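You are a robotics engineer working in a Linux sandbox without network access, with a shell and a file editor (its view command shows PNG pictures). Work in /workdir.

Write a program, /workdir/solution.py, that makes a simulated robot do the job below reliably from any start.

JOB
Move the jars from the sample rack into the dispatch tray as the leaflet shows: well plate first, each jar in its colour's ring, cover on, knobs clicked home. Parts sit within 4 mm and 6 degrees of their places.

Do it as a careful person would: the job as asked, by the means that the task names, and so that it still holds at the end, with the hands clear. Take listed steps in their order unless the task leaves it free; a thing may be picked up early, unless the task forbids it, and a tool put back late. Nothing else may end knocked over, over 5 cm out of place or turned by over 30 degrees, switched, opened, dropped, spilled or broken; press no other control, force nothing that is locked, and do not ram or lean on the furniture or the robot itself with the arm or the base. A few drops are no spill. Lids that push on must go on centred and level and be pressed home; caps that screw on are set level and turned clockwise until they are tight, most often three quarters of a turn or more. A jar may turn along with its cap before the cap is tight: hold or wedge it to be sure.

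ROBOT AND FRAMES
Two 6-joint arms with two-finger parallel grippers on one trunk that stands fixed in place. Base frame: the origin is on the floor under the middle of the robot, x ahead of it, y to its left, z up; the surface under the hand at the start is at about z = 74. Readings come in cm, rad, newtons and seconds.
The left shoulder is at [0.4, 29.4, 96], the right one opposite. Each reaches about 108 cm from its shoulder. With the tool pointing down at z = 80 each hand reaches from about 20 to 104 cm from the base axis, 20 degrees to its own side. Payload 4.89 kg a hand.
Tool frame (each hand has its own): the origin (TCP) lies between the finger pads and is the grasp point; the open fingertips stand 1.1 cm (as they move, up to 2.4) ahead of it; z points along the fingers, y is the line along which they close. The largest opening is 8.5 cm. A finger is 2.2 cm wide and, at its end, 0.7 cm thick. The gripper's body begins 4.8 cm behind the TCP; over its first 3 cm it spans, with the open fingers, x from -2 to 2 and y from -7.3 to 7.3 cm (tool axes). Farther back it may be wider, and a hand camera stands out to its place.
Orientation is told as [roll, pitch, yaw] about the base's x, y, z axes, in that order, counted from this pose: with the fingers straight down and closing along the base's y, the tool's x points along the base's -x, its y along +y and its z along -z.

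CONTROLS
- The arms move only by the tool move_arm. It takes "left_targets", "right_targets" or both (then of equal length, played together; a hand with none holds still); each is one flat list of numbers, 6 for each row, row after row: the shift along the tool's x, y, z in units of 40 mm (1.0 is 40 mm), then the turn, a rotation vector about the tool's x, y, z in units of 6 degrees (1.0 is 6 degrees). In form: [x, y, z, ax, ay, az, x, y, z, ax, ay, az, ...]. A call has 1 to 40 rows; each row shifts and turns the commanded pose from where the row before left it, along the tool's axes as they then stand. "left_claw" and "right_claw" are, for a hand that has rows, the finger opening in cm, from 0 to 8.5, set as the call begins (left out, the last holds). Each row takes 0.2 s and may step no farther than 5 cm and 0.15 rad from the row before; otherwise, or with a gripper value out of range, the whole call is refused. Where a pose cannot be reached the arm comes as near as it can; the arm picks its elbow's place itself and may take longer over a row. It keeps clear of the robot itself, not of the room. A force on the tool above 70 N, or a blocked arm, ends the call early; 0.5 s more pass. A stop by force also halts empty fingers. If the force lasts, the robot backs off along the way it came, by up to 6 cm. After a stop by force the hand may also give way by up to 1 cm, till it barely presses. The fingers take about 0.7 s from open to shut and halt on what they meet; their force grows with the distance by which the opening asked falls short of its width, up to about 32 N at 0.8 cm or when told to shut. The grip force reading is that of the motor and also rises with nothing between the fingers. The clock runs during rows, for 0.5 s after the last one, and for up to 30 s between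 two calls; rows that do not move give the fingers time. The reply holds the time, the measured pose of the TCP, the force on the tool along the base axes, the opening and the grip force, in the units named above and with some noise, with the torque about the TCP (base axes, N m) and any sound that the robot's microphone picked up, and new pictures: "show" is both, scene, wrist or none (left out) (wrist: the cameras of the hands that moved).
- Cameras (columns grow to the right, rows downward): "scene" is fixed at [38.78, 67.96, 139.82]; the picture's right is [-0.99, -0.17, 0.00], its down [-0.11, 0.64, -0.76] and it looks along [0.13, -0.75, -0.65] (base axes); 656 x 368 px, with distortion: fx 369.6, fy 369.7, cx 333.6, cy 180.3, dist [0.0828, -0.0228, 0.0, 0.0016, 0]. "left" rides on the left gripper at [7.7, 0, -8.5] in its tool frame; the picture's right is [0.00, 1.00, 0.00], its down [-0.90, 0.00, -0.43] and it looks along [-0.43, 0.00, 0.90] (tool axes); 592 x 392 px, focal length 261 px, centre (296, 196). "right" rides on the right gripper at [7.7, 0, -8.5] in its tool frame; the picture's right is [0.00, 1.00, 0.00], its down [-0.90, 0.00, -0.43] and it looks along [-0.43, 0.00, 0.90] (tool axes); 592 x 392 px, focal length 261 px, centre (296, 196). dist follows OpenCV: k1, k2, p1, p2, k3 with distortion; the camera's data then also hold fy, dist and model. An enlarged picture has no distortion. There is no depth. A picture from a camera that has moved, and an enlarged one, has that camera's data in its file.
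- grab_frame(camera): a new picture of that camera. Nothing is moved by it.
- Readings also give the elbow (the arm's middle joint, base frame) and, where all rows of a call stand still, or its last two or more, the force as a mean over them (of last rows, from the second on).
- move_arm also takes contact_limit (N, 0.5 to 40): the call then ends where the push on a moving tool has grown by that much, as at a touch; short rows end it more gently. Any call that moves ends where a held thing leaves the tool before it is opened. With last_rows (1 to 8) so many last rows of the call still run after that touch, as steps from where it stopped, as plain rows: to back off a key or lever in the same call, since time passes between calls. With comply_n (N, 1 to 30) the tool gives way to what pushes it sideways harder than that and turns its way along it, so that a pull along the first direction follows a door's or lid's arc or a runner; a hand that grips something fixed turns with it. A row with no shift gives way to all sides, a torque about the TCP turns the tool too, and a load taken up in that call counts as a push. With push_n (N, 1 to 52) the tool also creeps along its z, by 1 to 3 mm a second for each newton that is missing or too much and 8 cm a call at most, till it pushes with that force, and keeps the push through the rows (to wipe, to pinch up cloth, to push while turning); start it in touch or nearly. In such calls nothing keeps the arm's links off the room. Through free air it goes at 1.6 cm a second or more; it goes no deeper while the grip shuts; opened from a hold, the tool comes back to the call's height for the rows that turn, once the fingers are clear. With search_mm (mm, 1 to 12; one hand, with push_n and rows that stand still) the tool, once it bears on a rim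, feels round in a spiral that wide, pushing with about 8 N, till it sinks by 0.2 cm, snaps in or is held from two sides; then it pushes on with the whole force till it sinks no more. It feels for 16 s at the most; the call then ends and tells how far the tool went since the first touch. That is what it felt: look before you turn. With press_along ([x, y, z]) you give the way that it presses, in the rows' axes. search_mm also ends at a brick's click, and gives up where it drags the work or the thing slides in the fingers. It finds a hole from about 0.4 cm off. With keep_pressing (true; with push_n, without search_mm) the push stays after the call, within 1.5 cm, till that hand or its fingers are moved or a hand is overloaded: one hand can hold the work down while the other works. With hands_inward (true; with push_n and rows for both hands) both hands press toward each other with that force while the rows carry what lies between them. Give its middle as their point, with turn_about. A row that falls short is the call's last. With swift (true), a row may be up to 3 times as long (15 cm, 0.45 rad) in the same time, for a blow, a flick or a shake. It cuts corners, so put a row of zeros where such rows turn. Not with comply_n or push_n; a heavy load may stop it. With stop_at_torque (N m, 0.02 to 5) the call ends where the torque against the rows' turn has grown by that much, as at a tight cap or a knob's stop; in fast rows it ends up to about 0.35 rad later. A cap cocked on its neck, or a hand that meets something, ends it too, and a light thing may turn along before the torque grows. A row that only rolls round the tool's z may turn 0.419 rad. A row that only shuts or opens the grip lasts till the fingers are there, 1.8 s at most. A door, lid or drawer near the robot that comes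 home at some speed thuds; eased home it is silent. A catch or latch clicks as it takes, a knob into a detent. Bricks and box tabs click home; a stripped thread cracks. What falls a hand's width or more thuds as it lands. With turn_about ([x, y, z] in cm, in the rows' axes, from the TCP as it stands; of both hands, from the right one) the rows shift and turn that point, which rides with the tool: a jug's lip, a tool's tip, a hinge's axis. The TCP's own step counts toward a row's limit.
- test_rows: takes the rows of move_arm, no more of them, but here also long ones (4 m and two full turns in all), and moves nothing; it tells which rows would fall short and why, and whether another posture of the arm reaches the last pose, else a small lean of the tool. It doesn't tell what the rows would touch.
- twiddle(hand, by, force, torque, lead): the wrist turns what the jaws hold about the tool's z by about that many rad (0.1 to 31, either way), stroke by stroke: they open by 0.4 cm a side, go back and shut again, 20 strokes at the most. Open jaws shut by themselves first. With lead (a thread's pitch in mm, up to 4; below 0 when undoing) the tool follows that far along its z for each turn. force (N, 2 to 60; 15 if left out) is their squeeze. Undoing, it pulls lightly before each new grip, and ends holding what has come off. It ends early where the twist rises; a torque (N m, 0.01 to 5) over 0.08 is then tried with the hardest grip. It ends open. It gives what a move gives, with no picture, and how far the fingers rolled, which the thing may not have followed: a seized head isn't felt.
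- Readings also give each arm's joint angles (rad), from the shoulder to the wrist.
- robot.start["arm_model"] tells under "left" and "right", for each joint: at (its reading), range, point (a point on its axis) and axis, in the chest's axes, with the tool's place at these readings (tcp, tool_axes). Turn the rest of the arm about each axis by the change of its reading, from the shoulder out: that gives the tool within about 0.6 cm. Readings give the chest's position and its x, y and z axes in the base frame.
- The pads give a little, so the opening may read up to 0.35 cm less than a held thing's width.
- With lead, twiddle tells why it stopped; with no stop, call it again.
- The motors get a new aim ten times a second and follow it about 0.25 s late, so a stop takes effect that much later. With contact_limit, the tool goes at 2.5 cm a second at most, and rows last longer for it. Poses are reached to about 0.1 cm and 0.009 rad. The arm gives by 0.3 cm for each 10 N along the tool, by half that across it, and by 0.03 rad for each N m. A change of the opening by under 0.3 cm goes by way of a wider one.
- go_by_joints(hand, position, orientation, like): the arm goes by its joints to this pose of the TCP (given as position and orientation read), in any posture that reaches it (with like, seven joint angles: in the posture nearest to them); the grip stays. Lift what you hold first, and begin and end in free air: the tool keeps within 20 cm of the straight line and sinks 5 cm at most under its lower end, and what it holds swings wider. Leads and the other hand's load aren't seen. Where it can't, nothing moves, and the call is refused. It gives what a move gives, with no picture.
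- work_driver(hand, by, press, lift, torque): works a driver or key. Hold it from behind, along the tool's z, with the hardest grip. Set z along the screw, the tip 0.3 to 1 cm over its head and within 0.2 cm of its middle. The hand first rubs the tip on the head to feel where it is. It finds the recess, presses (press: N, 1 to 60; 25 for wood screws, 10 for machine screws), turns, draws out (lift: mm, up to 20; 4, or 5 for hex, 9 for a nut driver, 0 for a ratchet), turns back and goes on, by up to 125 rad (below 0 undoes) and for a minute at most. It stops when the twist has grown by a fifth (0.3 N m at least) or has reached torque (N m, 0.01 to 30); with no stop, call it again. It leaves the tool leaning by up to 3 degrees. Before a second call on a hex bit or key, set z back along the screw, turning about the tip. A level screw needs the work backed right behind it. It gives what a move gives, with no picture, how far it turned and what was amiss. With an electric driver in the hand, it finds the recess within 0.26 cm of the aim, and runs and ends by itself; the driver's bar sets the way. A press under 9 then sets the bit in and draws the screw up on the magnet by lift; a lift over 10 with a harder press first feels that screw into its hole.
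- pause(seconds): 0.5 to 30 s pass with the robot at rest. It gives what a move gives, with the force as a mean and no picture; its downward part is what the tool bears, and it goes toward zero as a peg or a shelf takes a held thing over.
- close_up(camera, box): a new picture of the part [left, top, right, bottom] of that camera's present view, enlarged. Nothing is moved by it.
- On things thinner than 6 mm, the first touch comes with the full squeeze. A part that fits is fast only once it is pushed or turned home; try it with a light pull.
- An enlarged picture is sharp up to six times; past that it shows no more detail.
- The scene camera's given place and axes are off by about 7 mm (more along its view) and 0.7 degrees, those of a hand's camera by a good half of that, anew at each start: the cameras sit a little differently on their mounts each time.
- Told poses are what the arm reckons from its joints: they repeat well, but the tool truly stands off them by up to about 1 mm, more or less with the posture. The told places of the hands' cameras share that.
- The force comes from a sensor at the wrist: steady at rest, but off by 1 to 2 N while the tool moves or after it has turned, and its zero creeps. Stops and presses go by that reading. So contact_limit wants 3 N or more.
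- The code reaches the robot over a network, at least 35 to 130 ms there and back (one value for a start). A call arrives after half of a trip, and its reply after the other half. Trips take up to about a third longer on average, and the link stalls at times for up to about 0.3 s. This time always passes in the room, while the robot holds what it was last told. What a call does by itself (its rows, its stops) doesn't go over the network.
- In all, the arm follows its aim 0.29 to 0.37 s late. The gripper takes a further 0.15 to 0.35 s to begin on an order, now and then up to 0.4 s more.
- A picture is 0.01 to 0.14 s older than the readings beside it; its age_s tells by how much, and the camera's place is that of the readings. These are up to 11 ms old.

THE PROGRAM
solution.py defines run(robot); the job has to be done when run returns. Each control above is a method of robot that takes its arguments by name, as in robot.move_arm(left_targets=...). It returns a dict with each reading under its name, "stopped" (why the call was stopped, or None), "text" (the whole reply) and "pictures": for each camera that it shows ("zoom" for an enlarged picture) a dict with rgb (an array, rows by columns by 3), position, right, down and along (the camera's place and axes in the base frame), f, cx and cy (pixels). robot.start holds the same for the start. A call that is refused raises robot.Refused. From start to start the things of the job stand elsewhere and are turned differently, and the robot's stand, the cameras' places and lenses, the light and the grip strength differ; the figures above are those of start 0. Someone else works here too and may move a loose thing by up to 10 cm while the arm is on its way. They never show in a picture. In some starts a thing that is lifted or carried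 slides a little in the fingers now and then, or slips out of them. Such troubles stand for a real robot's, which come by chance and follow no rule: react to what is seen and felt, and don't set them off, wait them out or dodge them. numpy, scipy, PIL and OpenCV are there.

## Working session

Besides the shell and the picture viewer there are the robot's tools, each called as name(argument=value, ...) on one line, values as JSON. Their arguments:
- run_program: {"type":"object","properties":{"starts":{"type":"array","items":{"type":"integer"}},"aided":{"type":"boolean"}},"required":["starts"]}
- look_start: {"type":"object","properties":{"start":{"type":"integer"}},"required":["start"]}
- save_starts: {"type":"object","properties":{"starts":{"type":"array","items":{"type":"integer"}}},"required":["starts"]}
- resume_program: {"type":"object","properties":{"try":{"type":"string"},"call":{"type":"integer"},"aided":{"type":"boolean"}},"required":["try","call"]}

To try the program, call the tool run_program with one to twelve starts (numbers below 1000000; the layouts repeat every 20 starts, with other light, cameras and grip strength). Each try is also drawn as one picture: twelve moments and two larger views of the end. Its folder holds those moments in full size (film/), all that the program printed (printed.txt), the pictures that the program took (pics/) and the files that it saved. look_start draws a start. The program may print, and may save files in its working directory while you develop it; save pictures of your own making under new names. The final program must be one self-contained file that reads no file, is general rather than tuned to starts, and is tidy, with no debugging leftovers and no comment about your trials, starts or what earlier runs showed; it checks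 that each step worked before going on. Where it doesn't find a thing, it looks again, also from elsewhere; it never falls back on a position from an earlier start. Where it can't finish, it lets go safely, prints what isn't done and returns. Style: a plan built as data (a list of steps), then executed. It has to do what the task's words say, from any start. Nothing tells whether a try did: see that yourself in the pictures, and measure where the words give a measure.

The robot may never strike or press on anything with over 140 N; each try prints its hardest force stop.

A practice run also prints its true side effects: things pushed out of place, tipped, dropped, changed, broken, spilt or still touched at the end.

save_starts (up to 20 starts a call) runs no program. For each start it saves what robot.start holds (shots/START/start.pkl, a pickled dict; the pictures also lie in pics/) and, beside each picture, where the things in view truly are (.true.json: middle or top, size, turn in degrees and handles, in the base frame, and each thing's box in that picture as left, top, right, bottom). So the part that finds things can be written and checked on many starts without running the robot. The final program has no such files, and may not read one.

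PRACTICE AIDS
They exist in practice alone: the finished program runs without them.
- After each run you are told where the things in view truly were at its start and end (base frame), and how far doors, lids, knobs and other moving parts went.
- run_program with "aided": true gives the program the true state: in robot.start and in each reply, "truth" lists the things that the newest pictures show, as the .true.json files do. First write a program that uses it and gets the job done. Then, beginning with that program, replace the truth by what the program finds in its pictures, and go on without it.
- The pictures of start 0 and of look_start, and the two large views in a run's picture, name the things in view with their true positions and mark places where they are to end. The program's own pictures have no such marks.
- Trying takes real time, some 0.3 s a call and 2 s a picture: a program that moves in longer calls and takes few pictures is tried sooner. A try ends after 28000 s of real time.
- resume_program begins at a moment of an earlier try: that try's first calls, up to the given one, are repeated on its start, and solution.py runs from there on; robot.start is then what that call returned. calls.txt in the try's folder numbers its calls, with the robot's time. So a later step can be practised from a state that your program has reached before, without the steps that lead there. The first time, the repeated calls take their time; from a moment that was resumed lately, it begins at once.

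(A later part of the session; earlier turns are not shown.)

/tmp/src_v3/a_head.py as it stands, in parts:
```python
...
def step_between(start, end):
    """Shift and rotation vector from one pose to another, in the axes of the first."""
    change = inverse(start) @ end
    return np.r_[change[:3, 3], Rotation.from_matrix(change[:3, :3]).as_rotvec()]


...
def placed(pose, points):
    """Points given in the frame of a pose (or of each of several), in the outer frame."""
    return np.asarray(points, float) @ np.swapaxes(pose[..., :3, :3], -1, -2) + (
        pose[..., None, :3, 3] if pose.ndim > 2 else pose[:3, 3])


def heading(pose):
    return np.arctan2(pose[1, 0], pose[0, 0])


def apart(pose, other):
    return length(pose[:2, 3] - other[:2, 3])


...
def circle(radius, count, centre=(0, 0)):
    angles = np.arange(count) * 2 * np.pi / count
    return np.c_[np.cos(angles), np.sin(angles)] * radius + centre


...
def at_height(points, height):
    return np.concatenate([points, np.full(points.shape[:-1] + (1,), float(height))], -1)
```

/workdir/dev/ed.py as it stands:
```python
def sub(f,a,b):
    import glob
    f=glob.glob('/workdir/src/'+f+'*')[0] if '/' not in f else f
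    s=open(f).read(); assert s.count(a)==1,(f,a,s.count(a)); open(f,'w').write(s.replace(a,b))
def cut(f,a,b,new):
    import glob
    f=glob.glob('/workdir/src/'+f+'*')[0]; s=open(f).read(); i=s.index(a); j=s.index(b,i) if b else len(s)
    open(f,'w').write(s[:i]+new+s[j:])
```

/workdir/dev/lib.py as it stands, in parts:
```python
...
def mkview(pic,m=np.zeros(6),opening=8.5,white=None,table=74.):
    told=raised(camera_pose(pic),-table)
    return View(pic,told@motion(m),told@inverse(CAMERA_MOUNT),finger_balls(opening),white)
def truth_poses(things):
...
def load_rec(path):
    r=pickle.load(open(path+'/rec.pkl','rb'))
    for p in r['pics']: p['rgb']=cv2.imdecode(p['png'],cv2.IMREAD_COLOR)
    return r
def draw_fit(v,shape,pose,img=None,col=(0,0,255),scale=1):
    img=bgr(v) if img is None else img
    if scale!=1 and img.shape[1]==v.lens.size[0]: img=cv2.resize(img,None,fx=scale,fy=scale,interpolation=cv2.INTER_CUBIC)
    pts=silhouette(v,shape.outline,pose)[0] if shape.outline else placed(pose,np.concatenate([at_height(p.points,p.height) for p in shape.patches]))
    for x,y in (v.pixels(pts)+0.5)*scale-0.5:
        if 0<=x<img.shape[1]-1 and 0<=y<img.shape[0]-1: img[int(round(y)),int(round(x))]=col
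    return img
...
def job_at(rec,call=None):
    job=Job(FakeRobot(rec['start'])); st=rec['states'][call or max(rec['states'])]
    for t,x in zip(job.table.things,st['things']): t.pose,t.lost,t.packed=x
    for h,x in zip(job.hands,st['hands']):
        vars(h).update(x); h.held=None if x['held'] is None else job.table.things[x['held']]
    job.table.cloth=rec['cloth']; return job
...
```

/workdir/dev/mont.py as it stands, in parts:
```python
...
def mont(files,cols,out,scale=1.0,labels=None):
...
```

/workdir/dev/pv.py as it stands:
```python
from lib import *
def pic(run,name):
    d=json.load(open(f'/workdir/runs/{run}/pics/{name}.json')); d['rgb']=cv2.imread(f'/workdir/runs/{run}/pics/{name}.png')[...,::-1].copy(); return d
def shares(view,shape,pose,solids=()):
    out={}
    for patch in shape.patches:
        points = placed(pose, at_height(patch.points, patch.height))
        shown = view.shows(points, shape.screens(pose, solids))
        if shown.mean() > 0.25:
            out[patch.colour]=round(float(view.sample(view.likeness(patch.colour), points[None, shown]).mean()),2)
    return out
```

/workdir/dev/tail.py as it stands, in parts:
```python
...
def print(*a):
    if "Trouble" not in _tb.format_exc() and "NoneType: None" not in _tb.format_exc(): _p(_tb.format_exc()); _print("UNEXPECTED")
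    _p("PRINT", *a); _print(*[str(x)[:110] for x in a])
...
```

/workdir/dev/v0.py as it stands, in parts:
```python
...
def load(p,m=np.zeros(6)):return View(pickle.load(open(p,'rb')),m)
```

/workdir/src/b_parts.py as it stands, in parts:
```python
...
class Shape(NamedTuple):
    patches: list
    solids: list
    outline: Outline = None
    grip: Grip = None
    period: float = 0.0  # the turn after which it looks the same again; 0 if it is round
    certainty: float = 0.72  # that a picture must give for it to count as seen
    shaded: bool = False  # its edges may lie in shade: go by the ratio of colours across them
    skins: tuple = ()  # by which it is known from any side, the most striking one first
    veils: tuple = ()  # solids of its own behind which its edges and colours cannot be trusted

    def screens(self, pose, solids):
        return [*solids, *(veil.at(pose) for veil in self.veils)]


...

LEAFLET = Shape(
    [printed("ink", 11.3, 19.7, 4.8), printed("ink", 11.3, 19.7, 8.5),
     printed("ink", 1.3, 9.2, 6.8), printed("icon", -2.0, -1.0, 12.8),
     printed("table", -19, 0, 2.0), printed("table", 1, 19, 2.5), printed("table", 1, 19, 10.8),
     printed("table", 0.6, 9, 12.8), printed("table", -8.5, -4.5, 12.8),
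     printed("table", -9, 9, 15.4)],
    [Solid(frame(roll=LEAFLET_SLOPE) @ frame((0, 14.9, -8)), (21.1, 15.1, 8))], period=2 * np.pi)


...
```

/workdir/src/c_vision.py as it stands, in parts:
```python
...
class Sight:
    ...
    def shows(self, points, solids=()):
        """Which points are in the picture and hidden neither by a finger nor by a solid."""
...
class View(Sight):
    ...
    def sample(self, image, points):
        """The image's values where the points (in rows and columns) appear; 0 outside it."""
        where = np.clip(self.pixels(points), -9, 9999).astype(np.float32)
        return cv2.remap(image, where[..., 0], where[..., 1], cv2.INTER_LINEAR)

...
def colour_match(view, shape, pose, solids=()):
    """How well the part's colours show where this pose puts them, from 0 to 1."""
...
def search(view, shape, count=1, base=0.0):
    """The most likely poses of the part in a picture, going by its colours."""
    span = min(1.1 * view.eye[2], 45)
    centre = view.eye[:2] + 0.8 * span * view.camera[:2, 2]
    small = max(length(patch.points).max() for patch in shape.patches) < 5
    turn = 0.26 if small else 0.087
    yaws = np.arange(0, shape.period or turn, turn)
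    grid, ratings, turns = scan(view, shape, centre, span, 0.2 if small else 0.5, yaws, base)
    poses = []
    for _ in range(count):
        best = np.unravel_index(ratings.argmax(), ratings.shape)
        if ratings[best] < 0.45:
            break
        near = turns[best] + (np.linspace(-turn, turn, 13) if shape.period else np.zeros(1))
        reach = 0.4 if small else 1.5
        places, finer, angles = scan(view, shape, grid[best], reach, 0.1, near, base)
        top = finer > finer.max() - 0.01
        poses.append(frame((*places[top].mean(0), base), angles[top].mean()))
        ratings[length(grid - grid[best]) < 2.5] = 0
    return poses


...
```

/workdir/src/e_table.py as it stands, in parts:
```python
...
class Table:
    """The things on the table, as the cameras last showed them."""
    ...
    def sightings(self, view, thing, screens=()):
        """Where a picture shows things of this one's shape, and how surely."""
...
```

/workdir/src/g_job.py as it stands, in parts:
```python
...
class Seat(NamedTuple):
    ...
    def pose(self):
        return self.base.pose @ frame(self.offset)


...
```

run_program(starts=[109,110,117,122,123], aided=true)

```text
start 109: the program ran to its end; ended at 670 s after 296 calls; force stops 0; side effects: none; picture: runs/035_start109/film.png
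truly, at the start (base frame, cm): dispatch tray middle [41.3, 13.5, 77.6], turned -179.0 degrees; well plate middle [45.1, 37.6, 74.7], turned 17.0 degrees; red powder jar middle [93.8, -7.6, 76.6], turned 3.0 degrees; orange powder jar middle [49.4, -10.6, 76.6], turned -90.0 degrees; yellow powder jar middle [74.8, -2.2, 77.0], turned 1.0 degrees; green powder jar middle [52.2, -2.3, 76.6], turned 11.0 degrees; blue powder jar middle [79.5, -16.1, 76.6], turned -143.0 degrees; purple powder jar middle [62.1, 13.7, 76.6], turned 88.0 degrees; pink powder jar middle [35.3, -13.1, 76.6], turned 161.0 degrees; black powder jar middle [42.4, -1.4, 76.6], turned 6.0 degrees; jar cover middle [72.2, 18.7, 75.3], turned -85.0 degrees; press knob middle [36.5, 0.1, 74.9], turned -97.0 degrees; press knob middle [56.4, 24.7, 74.9], turned 35.0 degrees; teal t-shirt middle [61.9, -28.6, 78.6], its own corners (two of the hem, then the upper outer ends) [[71.7, -32.9, 74.2], [68.5, -31.0, 74.1], [71.5, -24.6, 77.1], [71.5, -26.1, 74.4]], the middle of its top edge [56.0, -26.5, 81.9], 12% lying open; sample rack middle [66.5, -5.0, 74.8], turned 0.0 degrees; leaflet middle [92.0, 20.2, 87.3], turned -89.0 degrees
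truly, at the end (base frame, cm): dispatch tray middle [41.3, 13.4, 77.6], turned -179.0 degrees; well plate middle [41.4, 13.3, 75.4], turned -179.0 degrees; red powder jar middle [49.3, 10.8, 77.3], turned -7.0 degrees; orange powder jar middle [44.0, 10.7, 77.3], turned 1.0 degrees; yellow powder jar middle [38.9, 10.6, 77.3], turned 6.0 degrees; green powder jar middle [33.7, 10.5, 77.3], turned 2.0 degrees; blue powder jar middle [49.2, 16.2, 77.3], turned -84.0 degrees; purple powder jar middle [44.1, 16.0, 77.3], turned 89.0 degrees; pink powder jar middle [38.9, 15.9, 77.3], turned -168.0 degrees; black powder jar middle [33.7, 16.0, 77.3], turned -34.0 degrees; jar cover middle [41.4, 13.5, 81.2], turned 0.0 degrees; press knob middle [29.4, 13.3, 81.2], turned -96.0 degrees; press knob middle [53.2, 13.6, 81.2], turned -9.0 degrees
light warm
While trying to set the well plate into the tray: the well plate has left the fingers.
The tray is packed.
cpu 143 s, 111 pictures, 284 MB

start 110: the program ran to its end; ended at 621 s after 290 calls; force stops 0; side effects: none; picture: runs/035_start110/film.png
truly, at the start (base frame, cm): dispatch tray middle [55.0, 17.6, 77.6], turned -86.0 degrees; well plate middle [61.4, 41.7, 74.7], turned 3.0 degrees; red powder jar middle [32.2, 15.6, 76.6], turned -154.0 degrees; orange powder jar middle [68.4, -9.6, 77.0], turned -113.0 degrees; yellow powder jar middle [73.8, -3.9, 77.0], turned 2.0 degrees; green powder jar middle [34.0, 7.1, 76.6], turned 153.0 degrees; blue powder jar middle [73.9, -9.4, 77.0], turned -90.0 degrees; purple powder jar middle [84.4, -12.6, 76.6], turned 19.0 degrees; pink powder jar middle [62.9, -9.7, 77.0], turned -136.0 degrees; black powder jar middle [57.3, -4.3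, 77.0], turned -67.0 degrees; jar cover middle [71.0, 14.7, 75.3], turned -91.0 degrees; press knob middle [49.7, -6.7, 74.9], turned -103.0 degrees; press knob middle [41.4, 20.5, 74.9], turned 47.0 degrees; teal t-shirt middle [61.9, -28.6, 78.6], its own corners (two of the hem, then the upper outer ends) [[71.7, -32.9, 74.2], [68.5, -31.0, 74.1], [71.5, -24.6, 77.1], [71.5, -26.1, 74.4]], the middle of its top edge [56.0, -26.5, 81.9], 12% lying open; sample rack middle [65.6, -6.9, 74.8], turned 1.0 degrees; leaflet middle [89.5, 14.2, 87.3], turned -90.0 degrees
truly, at the end (base frame, cm): dispatch tray middle [54.9, 17.6, 77.6], turned -85.0 degrees; well plate middle [55.0, 17.5, 75.4], turned -85.0 degrees; red powder jar middle [57.0, 25.6, 77.3], turned -84.0 degrees; orange powder jar middle [57.5, 20.4, 77.3], turned -28.0 degrees; yellow powder jar middle [57.9, 15.2, 77.3], turned 12.0 degrees; green powder jar middle [58.4, 10.0, 77.3], turned 133.0 degrees; blue powder jar middle [51.6, 25.1, 77.3], turned -124.0 degrees; purple powder jar middle [52.1, 20.0, 77.3], turned 9.0 degrees; pink powder jar middle [52.6, 14.7, 77.3], turned -91.0 degrees; black powder jar middle [52.9, 9.4, 77.3], turned -27.0 degrees; jar cover middle [55.0, 17.6, 81.2], turned -85.0 degrees; press knob middle [53.8, 29.5, 81.2], turned -9.0 degrees; press knob middle [56.0, 5.8, 81.2], turned 47.0 degrees
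light cool
While trying to set the well plate into the tray: the well plate has left the fingers.
The tray is packed.
cpu 149 s, 110 pictures, 287 MB

start 117: the program ran to its end; ended at 2198 s after 964 calls; force stops 0; side effects: none; picture: runs/035_start117/film.png
truly, at the start (base frame, cm): dispatch tray middle [52.5, 20.1, 77.6], turned -92.0 degrees; well plate middle [53.4, 43.3, 74.7], turned -176.0 degrees; red powder jar middle [39.5, -9.1, 76.6], turned 128.0 degrees; orange powder jar middle [63.3, -5.6, 77.0], turned -111.0 degrees; yellow powder jar middle [80.5, -12.8, 76.6], turned -40.0 degrees; green powder jar middle [34.5, 8.5, 76.6], turned -106.0 degrees; blue powder jar middle [67.6, -14.9, 76.6], turned 173.0 degrees; purple powder jar middle [31.6, -1.0, 76.6], turned 131.0 degrees; pink powder jar middle [57.8, -5.9, 77.0], turned -134.0 degrees; black powder jar middle [52.0, -0.7, 77.0], turned -65.0 degrees; jar cover middle [68.0, 18.9, 75.3], turned -93.0 degrees; press knob middle [40.2, -0.7, 74.9], turned 32.0 degrees; press knob middle [39.4, 25.0, 74.9], turned 59.0 degrees; teal t-shirt middle [56.9, -28.6, 78.6], its own corners (two of the hem, then the upper outer ends) [[66.7, -32.9, 74.2], [63.5, -31.0, 74.1], [66.6, -24.6, 77.1], [66.5, -26.0, 74.4]], the middle of its top edge [51.0, -26.4, 81.9], 12% lying open; sample rack middle [60.4, -3.0, 74.8], turned 3.0 degrees; leaflet middle [85.2, 16.3, 87.3], turned -88.0 degrees
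truly, at the end (base frame, cm): dispatch tray middle [52.5, 20.0, 77.6], turned -92.0 degrees; well plate middle [52.5, 19.9, 75.4], turned -92.0 degrees; red powder jar middle [55.4, 27.6, 77.3], turned -144.0 degrees; orange powder jar middle [55.2, 22.4, 77.3], turned -42.0 degrees; yellow powder jar middle [55.2, 17.2, 77.3], turned -2.0 degrees; green powder jar middle [55.0, 12.0, 77.3], turned -123.0 degrees; blue powder jar middle [50.0, 27.7, 77.3], turned 122.0 degrees; purple powder jar middle [49.9, 22.5, 77.3], turned 174.0 degrees; pink powder jar middle [49.7, 17.2, 77.3], turned -161.0 degrees; black powder jar middle [49.5, 12.1, 77.3], turned -32.0 degrees; jar cover middle [68.0, 18.9, 75.3], turned -93.0 degrees; press knob middle [40.2, -0.7, 74.9], turned 32.0 degrees; press knob middle [39.4, 25.0, 74.9], turned 59.0 degrees; teal t-shirt middle [56.9, -28.6, 78.6], its own corners (two of the hem, then the upper outer ends) [[66.7, -32.9, 74.2], [63.5, -31.0, 74.1], [66.6, -24.6, 77.1], [66.5, -26.0, 74.4]], the middle of its top edge [51.0, -26.4, 81.9], 12% lying open
light mag
While trying to set the well plate into the tray: the well plate has left the fingers.
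While trying to set the pink jar into its ring: the pink jar is not seen in its place.
While trying to see every jar in its ring: the pink jar is not seen in its place.
While trying to see every jar in its ring: the pink jar is not seen in its place.
While trying to see every jar in its ring: the pink jar is not seen in its place.
While trying to see every jar in its ring: the pink jar is not seen in its place.
While trying to see every jar in its ring: the pink jar is not seen in its place.
While trying to see every jar in its ring: the pink jar is not seen in its place.
While trying to see every jar in its ring: the pink jar is not seen in its place.
While trying to see every jar in its ring: the pink jar is not seen in its place.
Not done: see every jar in its ring; put the cover on; click the first knob home; click the second knob home; 
cpu 435 s, 403 pictures, 480 MB

start 122: the program ran to its end; ended at 658 s after 269 calls; force stops 0; side effects: none; picture: runs/035_start122/film.png
truly, at the start (base frame, cm): dispatch tray middle [52.7, 20.6, 77.6], turned 177.0 degrees; well plate middle [76.9, 38.6, 74.7], turned 3.0 degrees; red powder jar middle [63.2, -13.8, 76.6], turned -33.0 degrees; orange powder jar middle [74.1, 11.0, 76.6], turned -41.0 degrees; yellow powder jar middle [84.8, -7.2, 77.0], turned 1.0 degrees; green powder jar middle [103.3, -13.3, 76.6], turned 141.0 degrees; blue powder jar middle [47.7, -11.9, 76.6], turned 156.0 degrees; purple powder jar middle [79.3, -7.2, 77.0], turned -22.0 degrees; pink powder jar middle [73.8, -12.7, 77.0], turned -137.0 degrees; black powder jar middle [92.4, -14.4, 76.6], turned 136.0 degrees; jar cover middle [83.9, 12.9, 75.3], turned -87.0 degrees; press knob middle [63.9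, 10.0, 74.9], turned -91.0 degrees; press knob middle [54.2, -7.2, 74.9], turned 48.0 degrees; teal t-shirt middle [71.9, -33.6, 78.6], its own corners (two of the hem, then the upper outer ends) [[81.7, -37.9, 74.2], [78.5, -36.0, 74.1], [81.5, -29.6, 77.1], [81.5, -31.1, 74.4]], the middle of its top edge [66.0, -31.5, 81.9], 12% lying open; sample rack middle [76.5, -10.0, 74.8], turned 0.0 degrees
truly, at the end (base frame, cm): dispatch tray middle [52.6, 20.4, 77.6], turned 176.0 degrees; well plate middle [52.7, 20.4, 75.4], turned 176.0 degrees; red powder jar middle [60.4, 17.2, 77.3], turned -16.0 degrees; orange powder jar middle [55.1, 17.5, 77.3], turned -45.0 degrees; yellow powder jar middle [50.0, 17.8, 77.3], turned 27.0 degrees; green powder jar middle [44.8, 18.1, 77.3], turned 89.0 degrees; blue powder jar middle [60.7, 22.5, 77.3], turned 177.0 degrees; purple powder jar middle [55.6, 23.0, 77.3], turned -92.0 degrees; pink powder jar middle [50.2, 23.1, 77.3], turned -76.0 degrees; black powder jar middle [45.2, 23.5, 77.3], turned 113.0 degrees; jar cover middle [83.9, 12.9, 75.3], turned -87.0 degrees; press knob middle [63.9, 10.0, 74.9], turned -91.0 degrees; press knob middle [54.2, -7.2, 74.9], turned 48.0 degrees
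light green
While trying to set the well plate into the tray: the well plate has left the fingers.
While trying to set the yellow jar into its ring: the right hand has no clear way.
While trying to put the cover on: the cover could not be approached.
While trying to put the cover on: the left hand cannot get a view of the cover.
While trying to put the cover on: the left hand cannot get a view of the cover.
While trying to put the cover on: the left hand cannot get a view of the cover.
While trying to put the cover on: the left hand cannot get a view of the cover.
While trying to put the cover on: the left hand cannot get a view of the cover.
While trying to put the cover on: the left hand cannot get a view of the cover.
While trying to put the cover on: the left hand cannot get a view of the cover.
Not done: put the cover on; click the first knob home; click the second knob home; see both knobs on their pos
cpu 154 s, 102 pictures, 262 MB

start 123: the program ran to its end; ended at 677 s after 291 calls; force stops 0; side effects: none; picture: runs/035_start123/film.png
truly, at the start (base frame, cm): dispatch tray middle [52.5, 18.0, 77.6], turned -90.0 degrees; well plate middle [59.4, 41.4, 74.7], turned 3.0 degrees; red powder jar middle [38.7, 16.6, 76.6], turned -108.0 degrees; orange powder jar middle [62.4, -16.0, 76.6], turned 169.0 degrees; yellow powder jar middle [70.3, -1.0, 77.0], turned -1.0 degrees; green powder jar middle [33.3, -0.3, 76.6], turned -103.0 degrees; blue powder jar middle [81.9, -7.9, 76.6], turned 127.0 degrees; purple powder jar middle [49.9, -13.9, 76.6], turned -66.0 degrees; pink powder jar middle [41.2, -6.8, 76.6], turned 4.0 degrees; black powder jar middle [39.9, 6.0, 76.6], turned -125.0 degrees; jar cover middle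 [68.3, 19.1, 75.3], turned -95.0 degrees; press knob middle [35.4, -9.1, 74.9], turned -93.0 degrees; press knob middle [41.4, -0.6, 74.9], turned 46.0 degrees; teal t-shirt middle [56.9, -28.6, 78.6], its own corners (two of the hem, then the upper outer ends) [[66.7, -32.9, 74.2], [63.5, -31.0, 74.1], [66.5, -24.6, 77.1], [66.5, -26.1, 74.4]], the middle of its top edge [51.0, -26.5, 81.9], 12% lying open; sample rack middle [62.0, -3.4, 74.8], turned -2.0 degrees; leaflet middle [86.4, 19.9, 87.3], turned -88.0 degrees
truly, at the end (base frame, cm): dispatch tray middle [52.6, 18.2, 77.6], turned -90.0 degrees; well plate middle [52.7, 18.3, 75.4], turned -90.0 degrees; red powder jar middle [55.5, 26.2, 77.3], turned -33.0 degrees; orange powder jar middle [55.4, 21.0, 77.3], turned -160.0 degrees; yellow powder jar middle [55.5, 15.6, 77.3], turned 14.0 degrees; green powder jar middle [55.4, 10.4, 77.3], turned -113.0 degrees; blue powder jar middle [50.1, 26.2, 77.3], turned -142.0 degrees; purple powder jar middle [50.1, 21.0, 77.3], turned -32.0 degrees; pink powder jar middle [49.9, 15.6, 77.3], turned -11.0 degrees; black powder jar middle [50.0, 10.4, 77.3], turned -96.0 degrees; jar cover middle [52.6, 18.3, 81.2], turned -90.0 degrees; press knob middle [52.6, 30.1, 81.2], turned -43.0 degrees; press knob middle [52.6, 6.3, 81.2], turned 51.0 degrees; teal t-shirt middle [56.9, -28.6, 78.6], its own corners (two of the hem, then the upper outer ends) [[66.7, -32.9, 74.2], [63.5, -31.0, 74.1], [66.5, -24.6, 77.1], [66.5, -26.1, 74.4]], the middle of its top edge [51.0, -26.5, 81.9], 12% lying open
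light dark
While trying to set the well plate into the tray: the well plate has left the fingers.
The tray is packed.
cpu 143 s, 108 pictures, 266 MB
```

```bash
cd /workdir && L=runs/035_start122/log.txt; grep -n "PRINT\|^==" $L | head -30 | cut -c1-120; n=$(grep -n "no clear way" $L | head -1 | cut -d: -f1); sed -n "$((n-14)),$((n+22))p" $L | cut -c1-190; echo ......; n=$(grep -n "== put the cover" $L | head -1 | cut -d: -f1); sed -n "$n,\$p" $L | grep -v "  fit view" | head -48 | cut -c1-190
```

```text
1:== find the tray and the well plate
53:== set the well plate into the tray
105:PRINT While trying to set the well plate into the tray: the well plate has left the fingers.
327:== find the jars and the knobs
381:== set the red jar into its ring
473:== set the orange jar into its ring
525:== set the yellow jar into its ring
560:PRINT While trying to set the yellow jar into its ring: the right hand has no clear way.
620:== set the green jar into its ring
675:== set the blue jar into its ring
728:== set the purple jar into its ring
783:== set the pink jar into its ring
836:== set the black jar into its ring
907:== see every jar in its ring
951:== put the cover on
973:PRINT While trying to put the cover on: the cover could not be approached.
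993:PRINT While trying to put the cover on: the left hand cannot get a view of the cover.
1013:PRINT While trying to put the cover on: the left hand cannot get a view of the cover.
1033:PRINT While trying to put the cover on: the left hand cannot get a view of the cover.
1053:PRINT While trying to put the cover on: the left hand cannot get a view of the cover.
1073:PRINT While trying to put the cover on: the left hand cannot get a view of the cover.
1093:PRINT While trying to put the cover on: the left hand cannot get a view of the cover.
1113:PRINT While trying to put the cover on: the left hand cannot get a view of the cover.
1114:== take the hands away
1116:PRINT Not done: put the cover on; click the first knob home; click the second knob home; see both knobs on their po
        < grasp_for (right,yellow jar) -> ([84.79 -7.50 5.34 | r-0.0 p-38.0 y100.0],2.35)
          #131 t355.3 right 6  [84.83, -7.56, 82.05] [-0.004, -0.666, 1.752] F [-2.0, 2.5, 0.4] w 4.96 0.0  
      < approach  -> [84.79 -7.50 5.34 | r-0.0 p-38.0 y100.0]
        #132 t357.5 right 8 {'contact_limit': 5} [84.82, -7.48, 79.31] [-0.004, -0.667, 1.751] F [0.1, -0.4, 0.0] w 4.96 0.1  
            TRUE yellow powder jar [84.7, -7.2, 77.0] yaw 1.0 tilt 0 in tool [1.2  0.08 2.  ]
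            TRUE purple powder jar [79.1, -7.3, 77.0] yaw -23.0 tilt 0 in tool [0.48 5.61 2.54]
            TRUE pink powder jar [73.7, -12.8, 77.0] yaw -137.0 tilt 0 in tool [ 3.98 11.89 -0.24]
        fit view#133 Fit([84.70 -7.14 0.37 | r-0.0 p-0.0 y0.0] sup 1.00 shown 1.00 doubt 0.163) moved [-0.029  0.047  0.029 -0.    -0.     0.   ]
        #134 t359.4 right 2 {'right_claw': 2.4000000000000004} [84.82, -7.48, 79.32] [-0.004, -0.666, 1.752] F [-0.1, 0.0, 0.3] w 3.53 35.4  
            TRUE yellow powder jar [84.8, -7.2, 77.0] yaw 1.0 tilt 0 in tool [ 1.21 -0.02  2.  ]
        #135 t361.0 right 5  [84.8, -7.5, 81.83] [-0.004, -0.667, 1.75] F [0.0, -0.1, -1.0] w 3.53 35.6  
            TRUE yellow powder jar [84.7, -7.2, 79.5] yaw 1.0 tilt 0 in tool [1.2  0.05 2.02]
  < fetch  -> right
  > line_up (right)
  ! line_up the right hand has no clear way
! insert the right hand has no clear way
PRINT While trying to set the yellow jar into its ring: the right hand has no clear way.
> set_down (right)
    #136 t369.8 right 34  [55.79, -18.4, 81.92] [0.0, -0.665, 0.79] F [2.0, -0.9, 0.1] w 3.53 35.1  
        TRUE yellow powder jar [56.0, -18.2, 79.6] yaw -54.0 tilt 0 in tool [ 1.2  -0.01  2.  ]
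    #137 t372.3 right 9 {'contact_limit': 4} [55.82, -18.43, 78.91] [-0.002, -0.665, 0.79] F [0.1, -0.5, 0.4] w 3.53 35.5 STOP stopped in row 9 (right hand): the force on the tool changed by
        TRUE yellow powder jar [56.0, -18.2, 76.6] yaw -54.0 tilt 0 in tool [1.2  0.04 2.  ]
  > let_go (right)
      #138 t373.7 right 2 {'right_claw': 5.0} [55.82, -18.42, 78.91] [-0.002, -0.665, 0.79] F [0.2, -0.1, -0.3] w 5.08 0.0  
      #139 t375.8 right 7  [55.79, -18.45, 83.88] [-0.002, -0.665, 0.79] F [0.2, 0.1, -0.8] w 5.08 0.0  
> insert (yellow jar)
  > fetch (yellow jar)
    < grasp_for (left,yellow jar) -> ([56.07 -18.19 5.07 | r0.0 p0.0 y-85.0],0.04)
    < grasp_for (right,yellow jar) -> ([55.89 -18.37 5.00 | r-0.0 p-30.0 y45.0],0.87)
    > pick (left,yellow jar)
      > approach (left,yellow jar)
        < grasp_for (left,yellow jar) -> ([56.07 -18.19 5.07 | r0.0 p0.0 y-85.0],0.04)
          #140 t382.2 right 20  [36.02, -56.05, 107.98] [0.0, -0.002, 0.002] F [1.2, -0.8, 1.0] w 5.08 0.0  
          #141 t388.8 left 29  [56.15, -18.16, 83.94] [0.001, 0.002, -1.482] F [1.0, 1.7, 0.8] w 4.96 0.0  
              TRUE teal t-shirt [71.9, -33.6, 78.6] yaw None tilt None in tool [-16.79  14.31   5.32]
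              TRUE sample rack [76.5, -10.0, 74.8] yaw 0.0 tilt 0 in tool [ 6.3  20.98  9.17]
        > take_stock ((view#142),(yellow jar,blue jar,knob))
......
== put the cover on
> locate_tray (left)
  > look_at (left,dispatch tray)
      #252 t625.9 left 9  [52.75, 18.42, 91.48] [0.002, 0.0, -1.572] F [1.0, 1.9, 0.6] w 5.0 0.0  
  < look_at  -> view#253
    bestfit view#253 Fit([52.55 20.24 -0.00 | r-0.0 p-0.0 y176.2] sup 0.96 shown 0.95 doubt 0.021) moved [ 0.031 -0.014  0.     0.    -0.    -0.   ]
    bestfit view#253 Fit([52.63 20.26 0.70 | r0.0 p0.0 y176.3] sup 0.95 shown 0.62 doubt 0.016) moved [ 0.006  0.002 -0.     0.     0.     0.001]
< locate_tray  -> view#253
> insert (cover)
  > fetch (cover)
    < grasp_for (left,cover) -> ([84.07 13.28 2.35 | r0.0 p0.0 y-177.2],inf)
    < grasp_for (right,cover) -> ([84.07 13.28 2.35 | r0.0 p0.0 y-177.2],inf)
    > pick (left,cover)
        #254 t628.0 left 2 {'left_claw': 8.5} [52.75, 18.42, 91.48] [0.002, 0.0, -1.571] F [1.1, 1.8, 0.9] w 8.48 0.0  
      > approach (left,cover)
        < grasp_for (left,cover) -> ([84.07 13.28 2.35 | r0.0 p0.0 y-177.2],inf)
      ! approach the cover could not be approached
    ! pick the cover could not be approached
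  ! fetch the cover could not be approached
! insert the cover could not be approached
PRINT While trying to put the cover on: the cover could not be approached.
> locate_tray (left)
  > look_at (left,dispatch tray)
      #255 t629.7 left 4  [52.75, 18.42, 91.48] [0.002, 0.0, -1.571] F [1.3, 2.0, 0.9] w 8.48 0.0  
  < look_at  -> view#256
    bestfit view#256 Fit([52.55 20.24 -0.00 | r0.0 p-0.0 y176.2] sup 0.96 shown 0.95 doubt 0.021) moved [ 0.002  0.001  0.     0.    -0.     0.   ]
    bestfit view#256 Fit([52.63 20.26 0.70 | r0.0 p0.0 y176.3] sup 0.95 shown 0.62 doubt 0.016) moved [-0.002  0.001 -0.     0.     0.    -0.   ]
< locate_tray  -> view#256
> insert (cover)
  > fetch (cover)
    > retrieve (cover)
      > find_leaning (cover)
        > look_at (left,cover,(38,32),())
        ! look_at the left hand cannot get a view of the cover
      ! find_leaning the left hand cannot get a view of the cover
    ! retrieve the left hand cannot get a view of the cover
  ! fetch the left hand cannot get a view of the cover
! insert the left hand cannot get a view of the cover
PRINT While trying to put the cover on: the left hand cannot get a view of the cover.
> locate_tray (left)
  > look_at (left,dispatch tray)
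      #257 t633.0 left 4  [52.75, 18.42, 91.48] [0.002, 0.0, -1.571] F [0.9, 1.9, 0.9] w 8.48 0.1  
  < look_at  -> view#258
    bestfit view#258 Fit([52.56 20.24 -0.00 | r0.0 p-0.0 y176.2] sup 0.97 shown 0.95 doubt 0.021) moved [-0.013 -0.001 -0.     0.    -0.    -0.   ]
    bestfit view#258 Fit([52.64 20.26 0.70 | r0.0 p0.0 y176.3] sup 0.95 shown 0.62 doubt 0.016) moved [ 0.003 -0.001 -0.     0.     0.    -0.   ]
< locate_tray  -> view#258
> insert (cover)
  > fetch (cover)
```

```bash
cd /workdir && grep -n "leaflet" runs/035_start122/log.txt | grep -v TRUE | cut -c1-200; cd dev; python3 - <<'E'
from pv import *
r=load_rec('../runs/035_start122')
job=job_at(r); T=job.table
print(T.leaflet.pose[:3,3],np.degrees(heading(T.leaflet.pose)),len(r['cloth']),r['cloth'].min(0),r['cloth'].max(0))
ims=[]
tl=[truth_poses(p['truth']).get('leaflet') for p in r['pics'][:5]]; tl=[t for t in tl if t][0][0]; print(tl[:3,3])
for p in r['pics'][:5]:
    v=mkview(p); print(p['n'],v.white.round(),[(s.pose[:2,3],round(np.degrees(heading(s.pose))),round(s.merit,2),round(colour_match(v,LEAFLET,s.pose),2)) for s in Table().sightings(v,T.leaflet)],'true cm',colour_match(v,LEAFLET,tl),v.shows(placed(tl,np.concatenate([at_height(q.points,q.height) for q in LEAFLET.patches]))).mean())
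    im=(v.rgb*190).clip(0,255).astype(np.uint8)[...,::-1].copy()
    draw_fit(v,LEAFLET,T.leaflet.pose,im); draw_fit(v,LEAFLET,tl,im,(255,0,0)); ims.append(im)
mont(ims[1:5],2,'../view/ex.png',1)
E
```

```text
4:> survey ((left),(leaflet,dispatch tray,well plate))
13:  > take_stock ((view#5,view#7,view#9,view#11,view#13),(leaflet,dispatch tray,well plate,cover,sample rack,red jar,orange jar,yellow jar,green jar,blue jar,purple jar,pink jar,black jar,knob,knob))
14:  < take_stock  -> (leaflet,dispatch tray,well plate,cover,orange jar,green jar,knob)
15:       leaflet [56.56 -17.98 0.00 | r0.0 p0.0 y-21.0] 
41:> take_stock ((view#5,view#7,view#9,view#11,view#13),(leaflet,dispatch tray,cover,sample rack,red jar,orange jar,yellow jar,green jar,blue jar,purple jar,pink jar,black jar,knob,knob))
42:< take_stock  -> (leaflet,dispatch tray,sample rack,red jar,orange jar,yellow jar,blue jar,purple jar,knob,knob)
43:       leaflet [96.23 21.82 0.00 | r0.0 p0.0 y-170.5] 
[96.229 21.818  0.   ] -170.47630432938243 4443 [ 54.31  -57.353   0.5  ] [ 84.885 -21.303  14.   ]
[92.556 14.063  0.   ]
5 [236. 263. 241.] [] true cm 0.6517996 0.4034334763948498
7 [231. 256. 230.] [] true cm 0.7734675 0.5364806866952789
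9 [237. 263. 238.] [] true cm 0.43499592 0.8454935622317596
11 [239. 265. 238.] [] true cm 0.09523132 0.8927038626609443
13 [235. 262. 240.] [(array([ 56.639, -18.027]), -20, np.float64(0.96), np.float32(0.87)), (array([ 54.081, -16.712]), -21, np.float64(0.9), np.float32(0.79))] true cm 0.33407804 0.45493562231759654
```

View /workdir/view/ex.png

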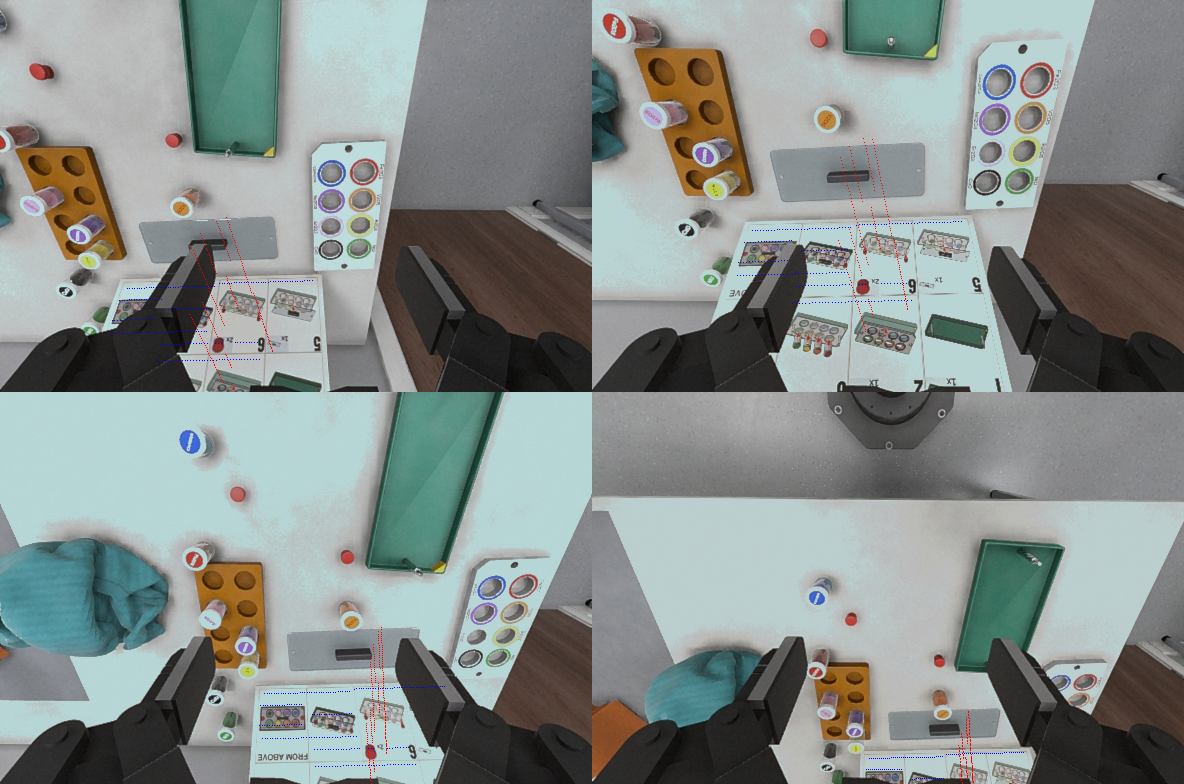

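```bash
cd /workdir/dev && python3 - <<'E'
from ed import *
sub('b','''    certainty: float = 0.72 ''','''    headings: tuple = ()  # between which to look for it, if it cannot stand any way round
    certainty: float = 0.72 ''')
sub('b','''(21.1, 15.1, 8))], period=2 * np.pi)''','''(21.1, 15.1, 8))],
    period=2 * np.pi, headings=tuple(np.radians([-130, -50])))''')
sub('b','''LEAFLET = Shape(''','''# The leaflet stands on a board that faces the robot.
LEAFLET = Shape(''')
sub('c','yaws = np.arange(0, shape.period or turn, turn)','yaws = np.arange(*(shape.headings or (0, shape.period or turn)), turn)')
E
python3 - <<'E'
from pv import *
r=pickle.load(open('../runs/035_start117/rec.pkl','rb'))
k=0
for p in r['pics']:
    tp=truth_poses(p['truth']).get('pink')
    th=[t for t in p['things'] if t[0]=='purple jar'][0]
    if not tp or not th[3]: continue
    p['rgb']=cv2.imdecode(p['png'],cv2.IMREAD_COLOR)
    v=mkview(p,step_between(np.eye(4),r['cal'][p['side']][0]),p['width'],np.ones(3)*200)
    pts=placed(tp[0],at_height(circle(1.1,24),5.2))
    if v.shows(pts).mean()>0.5:
        print(p['n'],p['side'],p['by'][-3:],np.median(v.sample(p['rgb'],pts[None])[0],0),round(v.eye[2])); k+=1
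    if k>30: break
E
cat > lf.py <<'E'
from pv import *
import os
for run in sorted(os.listdir('../runs')):
    if run[:3] not in ('025','030','031','032'): continue
    names=[os.path.basename(f)[:-4] for f in sorted(glob.glob(f'../runs/{run}/pics/*_left.png'))][1:6]
    vs=[mkview(pic(run,n)) for n in names]; T=Table()
    ss=[(s,colour_match(v,LEAFLET,s.pose)) for v in vs for s in T.sightings(v,T.leaflet)]
    if not ss: print(run,'NONE'); continue
    b=max(ss,key=lambda s:s[0].merit)[0]
    print(run[-3:],b.pose[:2,3].round(),round(np.degrees(heading(b.pose))),'best',[round(float(c),2) for s,c in ss if apart(s.pose,b.pose)<2.4],'others',[(round(float(c),2),round(apart(s.pose,b.pose))) for s,c in ss if apart(s.pose,b.pose)>=2.4])
E
python3 lf.py
```

```text
187 left ['pick', 'approach', 'look'] [247.  142.5 193.5] 18
188 left ['pick', 'approach', 'zoom'] [212.  116.5 159. ] 18
191 left ['pick', 'close_view', 'zoom'] [140.  77. 106.] 14
195 left ['insert', 'line_up', 'look'] [181.   99.5 137. ] 23
196 left ['check_grip', 'close_view', 'zoom'] [155.   85.5 118. ] 23
199 left ['check_grip', 'close_view', 'zoom'] [180.5  97.  136. ] 14
202 left ['seat_jar', 'insert', 'look'] [255.  199.5 254. ] 19
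204 left ['locate_tray', 'look_at', 'look'] [255.  248.5 255. ] 34
206 left ['locate_tray', 'look_at', 'look'] [255. 232. 255.] 34
208 left ['find_fallen', 'places_of', 'look'] [255.  217.5 255. ] 34
210 left ['find_fallen', 'places_of', 'look'] [255. 240. 255.] 34
212 left ['find_fallen', 'places_of', 'look'] [255.  245.5 255. ] 34
230 left ['places_of', 'overview', 'look'] [255.  252.5 255. ] 42
232 left ['places_of', 'overview', 'look'] [255.  226.5 255. ] 42
236 left ['places_of', 'overview', 'look'] [255. 249. 255.] 42
238 left ['places_of', 'overview', 'look'] [255. 224. 255.] 42
241 right ['places_of', 'overview', 'look'] [255.  219.5 255. ] 42
243 right ['places_of', 'overview', 'look'] [255. 192. 253.] 42
248 left ['retrieve', 'find_fallen', 'zoom'] [255.  161.5 220.5] 24
250 left ['retrieve', 'find_fallen', 'zoom'] [255.  161.5 219. ] 24
252 left ['retrieve', 'find_fallen', 'zoom'] [255.  173.5 231.5] 24
254 left ['retrieve', 'find_fallen', 'zoom'] [255. 165. 225.] 24
264 left ['find_fallen', 'places_of', 'look'] [255. 236. 255.] 34
266 left ['find_fallen', 'places_of', 'look'] [255. 222. 255.] 34
268 left ['find_fallen', 'places_of', 'look'] [255. 218. 255.] 34
270 left ['places_of', 'overview', 'look'] [255. 232. 255.] 42
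278 left ['places_of', 'overview', 'look'] [255. 205. 255.] 42
281 right ['places_of', 'overview', 'look'] [255. 206. 255.] 42
287 right ['retrieve', 'find_fallen', 'zoom'] [246.5 139.  191. ] 26
289 right ['retrieve', 'find_fallen', 'zoom'] [238.5 136.  185. ] 26
291 right ['retrieve', 'find_fallen', 'zoom'] [254.  145.  199.5] 26
100 [76.  9.] -88 best [0.96, 0.86, 0.98, 0.83, 0.92, 0.93] others []
101 [86. 32.] -86 best [0.97, 0.97, 0.85, 0.85] others []
102 [93. 14.] -88 best [0.92, 0.96, 0.95] others [(0.94, 3), (0.76, 51), (0.82, 25)]
103 [77. 20.] -88 best [0.91, 0.93, 0.93, 0.96] others [(0.76, 14)]
104 [77. 29.] -90 best [0.97, 0.97, 0.96, 0.94, 0.95] others []
105 [76. 18.] -94 best [0.97, 0.95, 0.97, 0.98, 0.93] others []
106 [78. 13.] -91 best [0.94, 0.98, 0.96, 0.99, 0.98] others [(0.91, 3), (0.77, 36)]
107 [75. 13.] -92 best [0.94, 0.95, 0.99, 0.95, 0.94, 0.88] others [(0.77, 15)]
108 [77. 20.] -85 best [0.77, 0.94, 0.96, 0.91] others [(0.78, 13)]
109 [83. 20.] -89 best [0.84, 0.93, 0.94] others []
110 [81. 14.] -90 best [0.97, 0.97, 0.85] others []
111 [82.  9.] -87 best [0.97, 0.95, 0.97, 0.96, 0.95] others []
112 [91. 23.] -90 best [0.88, 0.91, 0.96, 0.95, 0.97] others [(0.8, 64)]
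113 [86. 19.] -90 best [0.9, 0.94, 0.94, 0.93] others []
114 [78. 17.] -88 best [0.88, 0.86, 0.95, 0.96, 0.97, 0.94, 0.87] others []
115 [86. 14.] -93 best [0.96, 0.96, 0.97] others [(0.79, 38)]
116 [77.  6.] -88 best [0.84, 0.94, 0.99, 0.98, 0.98, 0.98, 0.98] others []
117 [75. 17.] -88 best [0.92, 0.94, 0.95, 0.93, 0.98, 0.97, 0.95, 0.96] others []
118 [82. 17.] -88 best [0.89, 0.95, 0.95, 0.93] others []
119 [82. 19.] -92 best [0.98, 0.98, 0.97, 0.97, 0.97] others [(0.84, 16)]
120 [75. 10.] -88 best [0.91, 0.91, 0.99, 0.98, 0.99] others []
121 [85. 31.] -84 best [0.95, 0.97, 0.85] others [(0.8, 20)]
122 [93. 14.] -88 best [0.87, 0.95, 0.92] others [(0.81, 51)]
123 [77. 20.] -87 best [0.99, 0.99, 0.94, 0.98, 0.94] others []
124 [77. 29.] -90 best [0.98, 0.97, 0.95, 0.94, 0.92] others [(0.82, 19)]
125 [76. 18.] -94 best [0.99, 0.98, 0.95, 0.98, 0.89] others [(0.8, 7)]
126 [77. 13.] -92 best [0.95, 0.99, 0.96, 0.96, 0.94, 0.96] others [(0.9, 3)]
```

```bash
cd /workdir && wc -l src/*.py && cat dev/build.sh && cat dev/ed.py && cat dev/x7.py
```

```text
  119 src/a_head.py
  234 src/b_parts.py
  361 src/c_vision.py
  227 src/d_hand.py
  169 src/e_table.py
  274 src/f_job.py
  403 src/g_job.py
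   45 src/h_plan.py
 1832 total
cd /workdir; cat src/*.py > solution.py; [ "$1" = final ] || cat dev/tail.py $1 >> solution.py; python3 -m py_compile solution.py; date
def sub(f,a,b):
    import glob
    f=glob.glob('/workdir/src/'+f+'*')[0] if '/' not in f else f
    s=open(f).read(); assert s.count(a)==1,(f,a,s.count(a)); open(f,'w').write(s.replace(a,b))
def cut(f,a,b,new):
    import glob
    f=glob.glob('/workdir/src/'+f+'*')[0]; s=open(f).read(); i=s.index(a); j=s.index(b,i) if b else len(s)
    open(f,'w').write(s[:i]+new+s[j:])
_conds = {'warm': (275, 254, 224), 'cool': (226, 252, 277), 'green': (245, 272, 245), 'mag': (268, 242, 268), 'dark': (125, 120, 110)}
class _Stress:
    def __init__(s, robot):
        s.r = robot; s.start = robot.start; s.Refused = robot.Refused
        x = [t for t in robot.start["truth"] if t["name"] == "well plate"][0]["centre"][0]
        name = list(_conds)[int(round(x)) % 5]; _print("light", name)
        s.g = {c: np.array(_conds[name]) / white_of(robot.start["pictures"][c]["rgb"].astype(np.float32)) for c in ("left", "right")}
    def __getattr__(s, name):
        def call(**k):
            r = getattr(s.r, name)(**k)
            for p in r["pictures"].values():
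                p["rgb"] = (p["rgb"] * s.g[k["camera"]]).clip(0, 255).round().astype(np.uint8)
            return r
        return call
_ft0 = Hand.feel_to; _once = [1]
def _ft1(s, goal, force=5):
    if s.held and s.held.name == "well plate" and force == 6 and _once:
        _once.pop(); _ft0(s, raised(goal, 2.5), 6); _p("FAKE DROP")
        thing = s.held; s.held = None; s.set_opening(6.5); s.set_opening(3.5); s.held = thing
    return _ft0(s, s.aim if s.width < 3.8 and s.held and s.held.name == "well plate" else goal, force)
Hand.feel_to = _ft1
_run7 = run
def run(robot): _run7(_Stress(robot))
```

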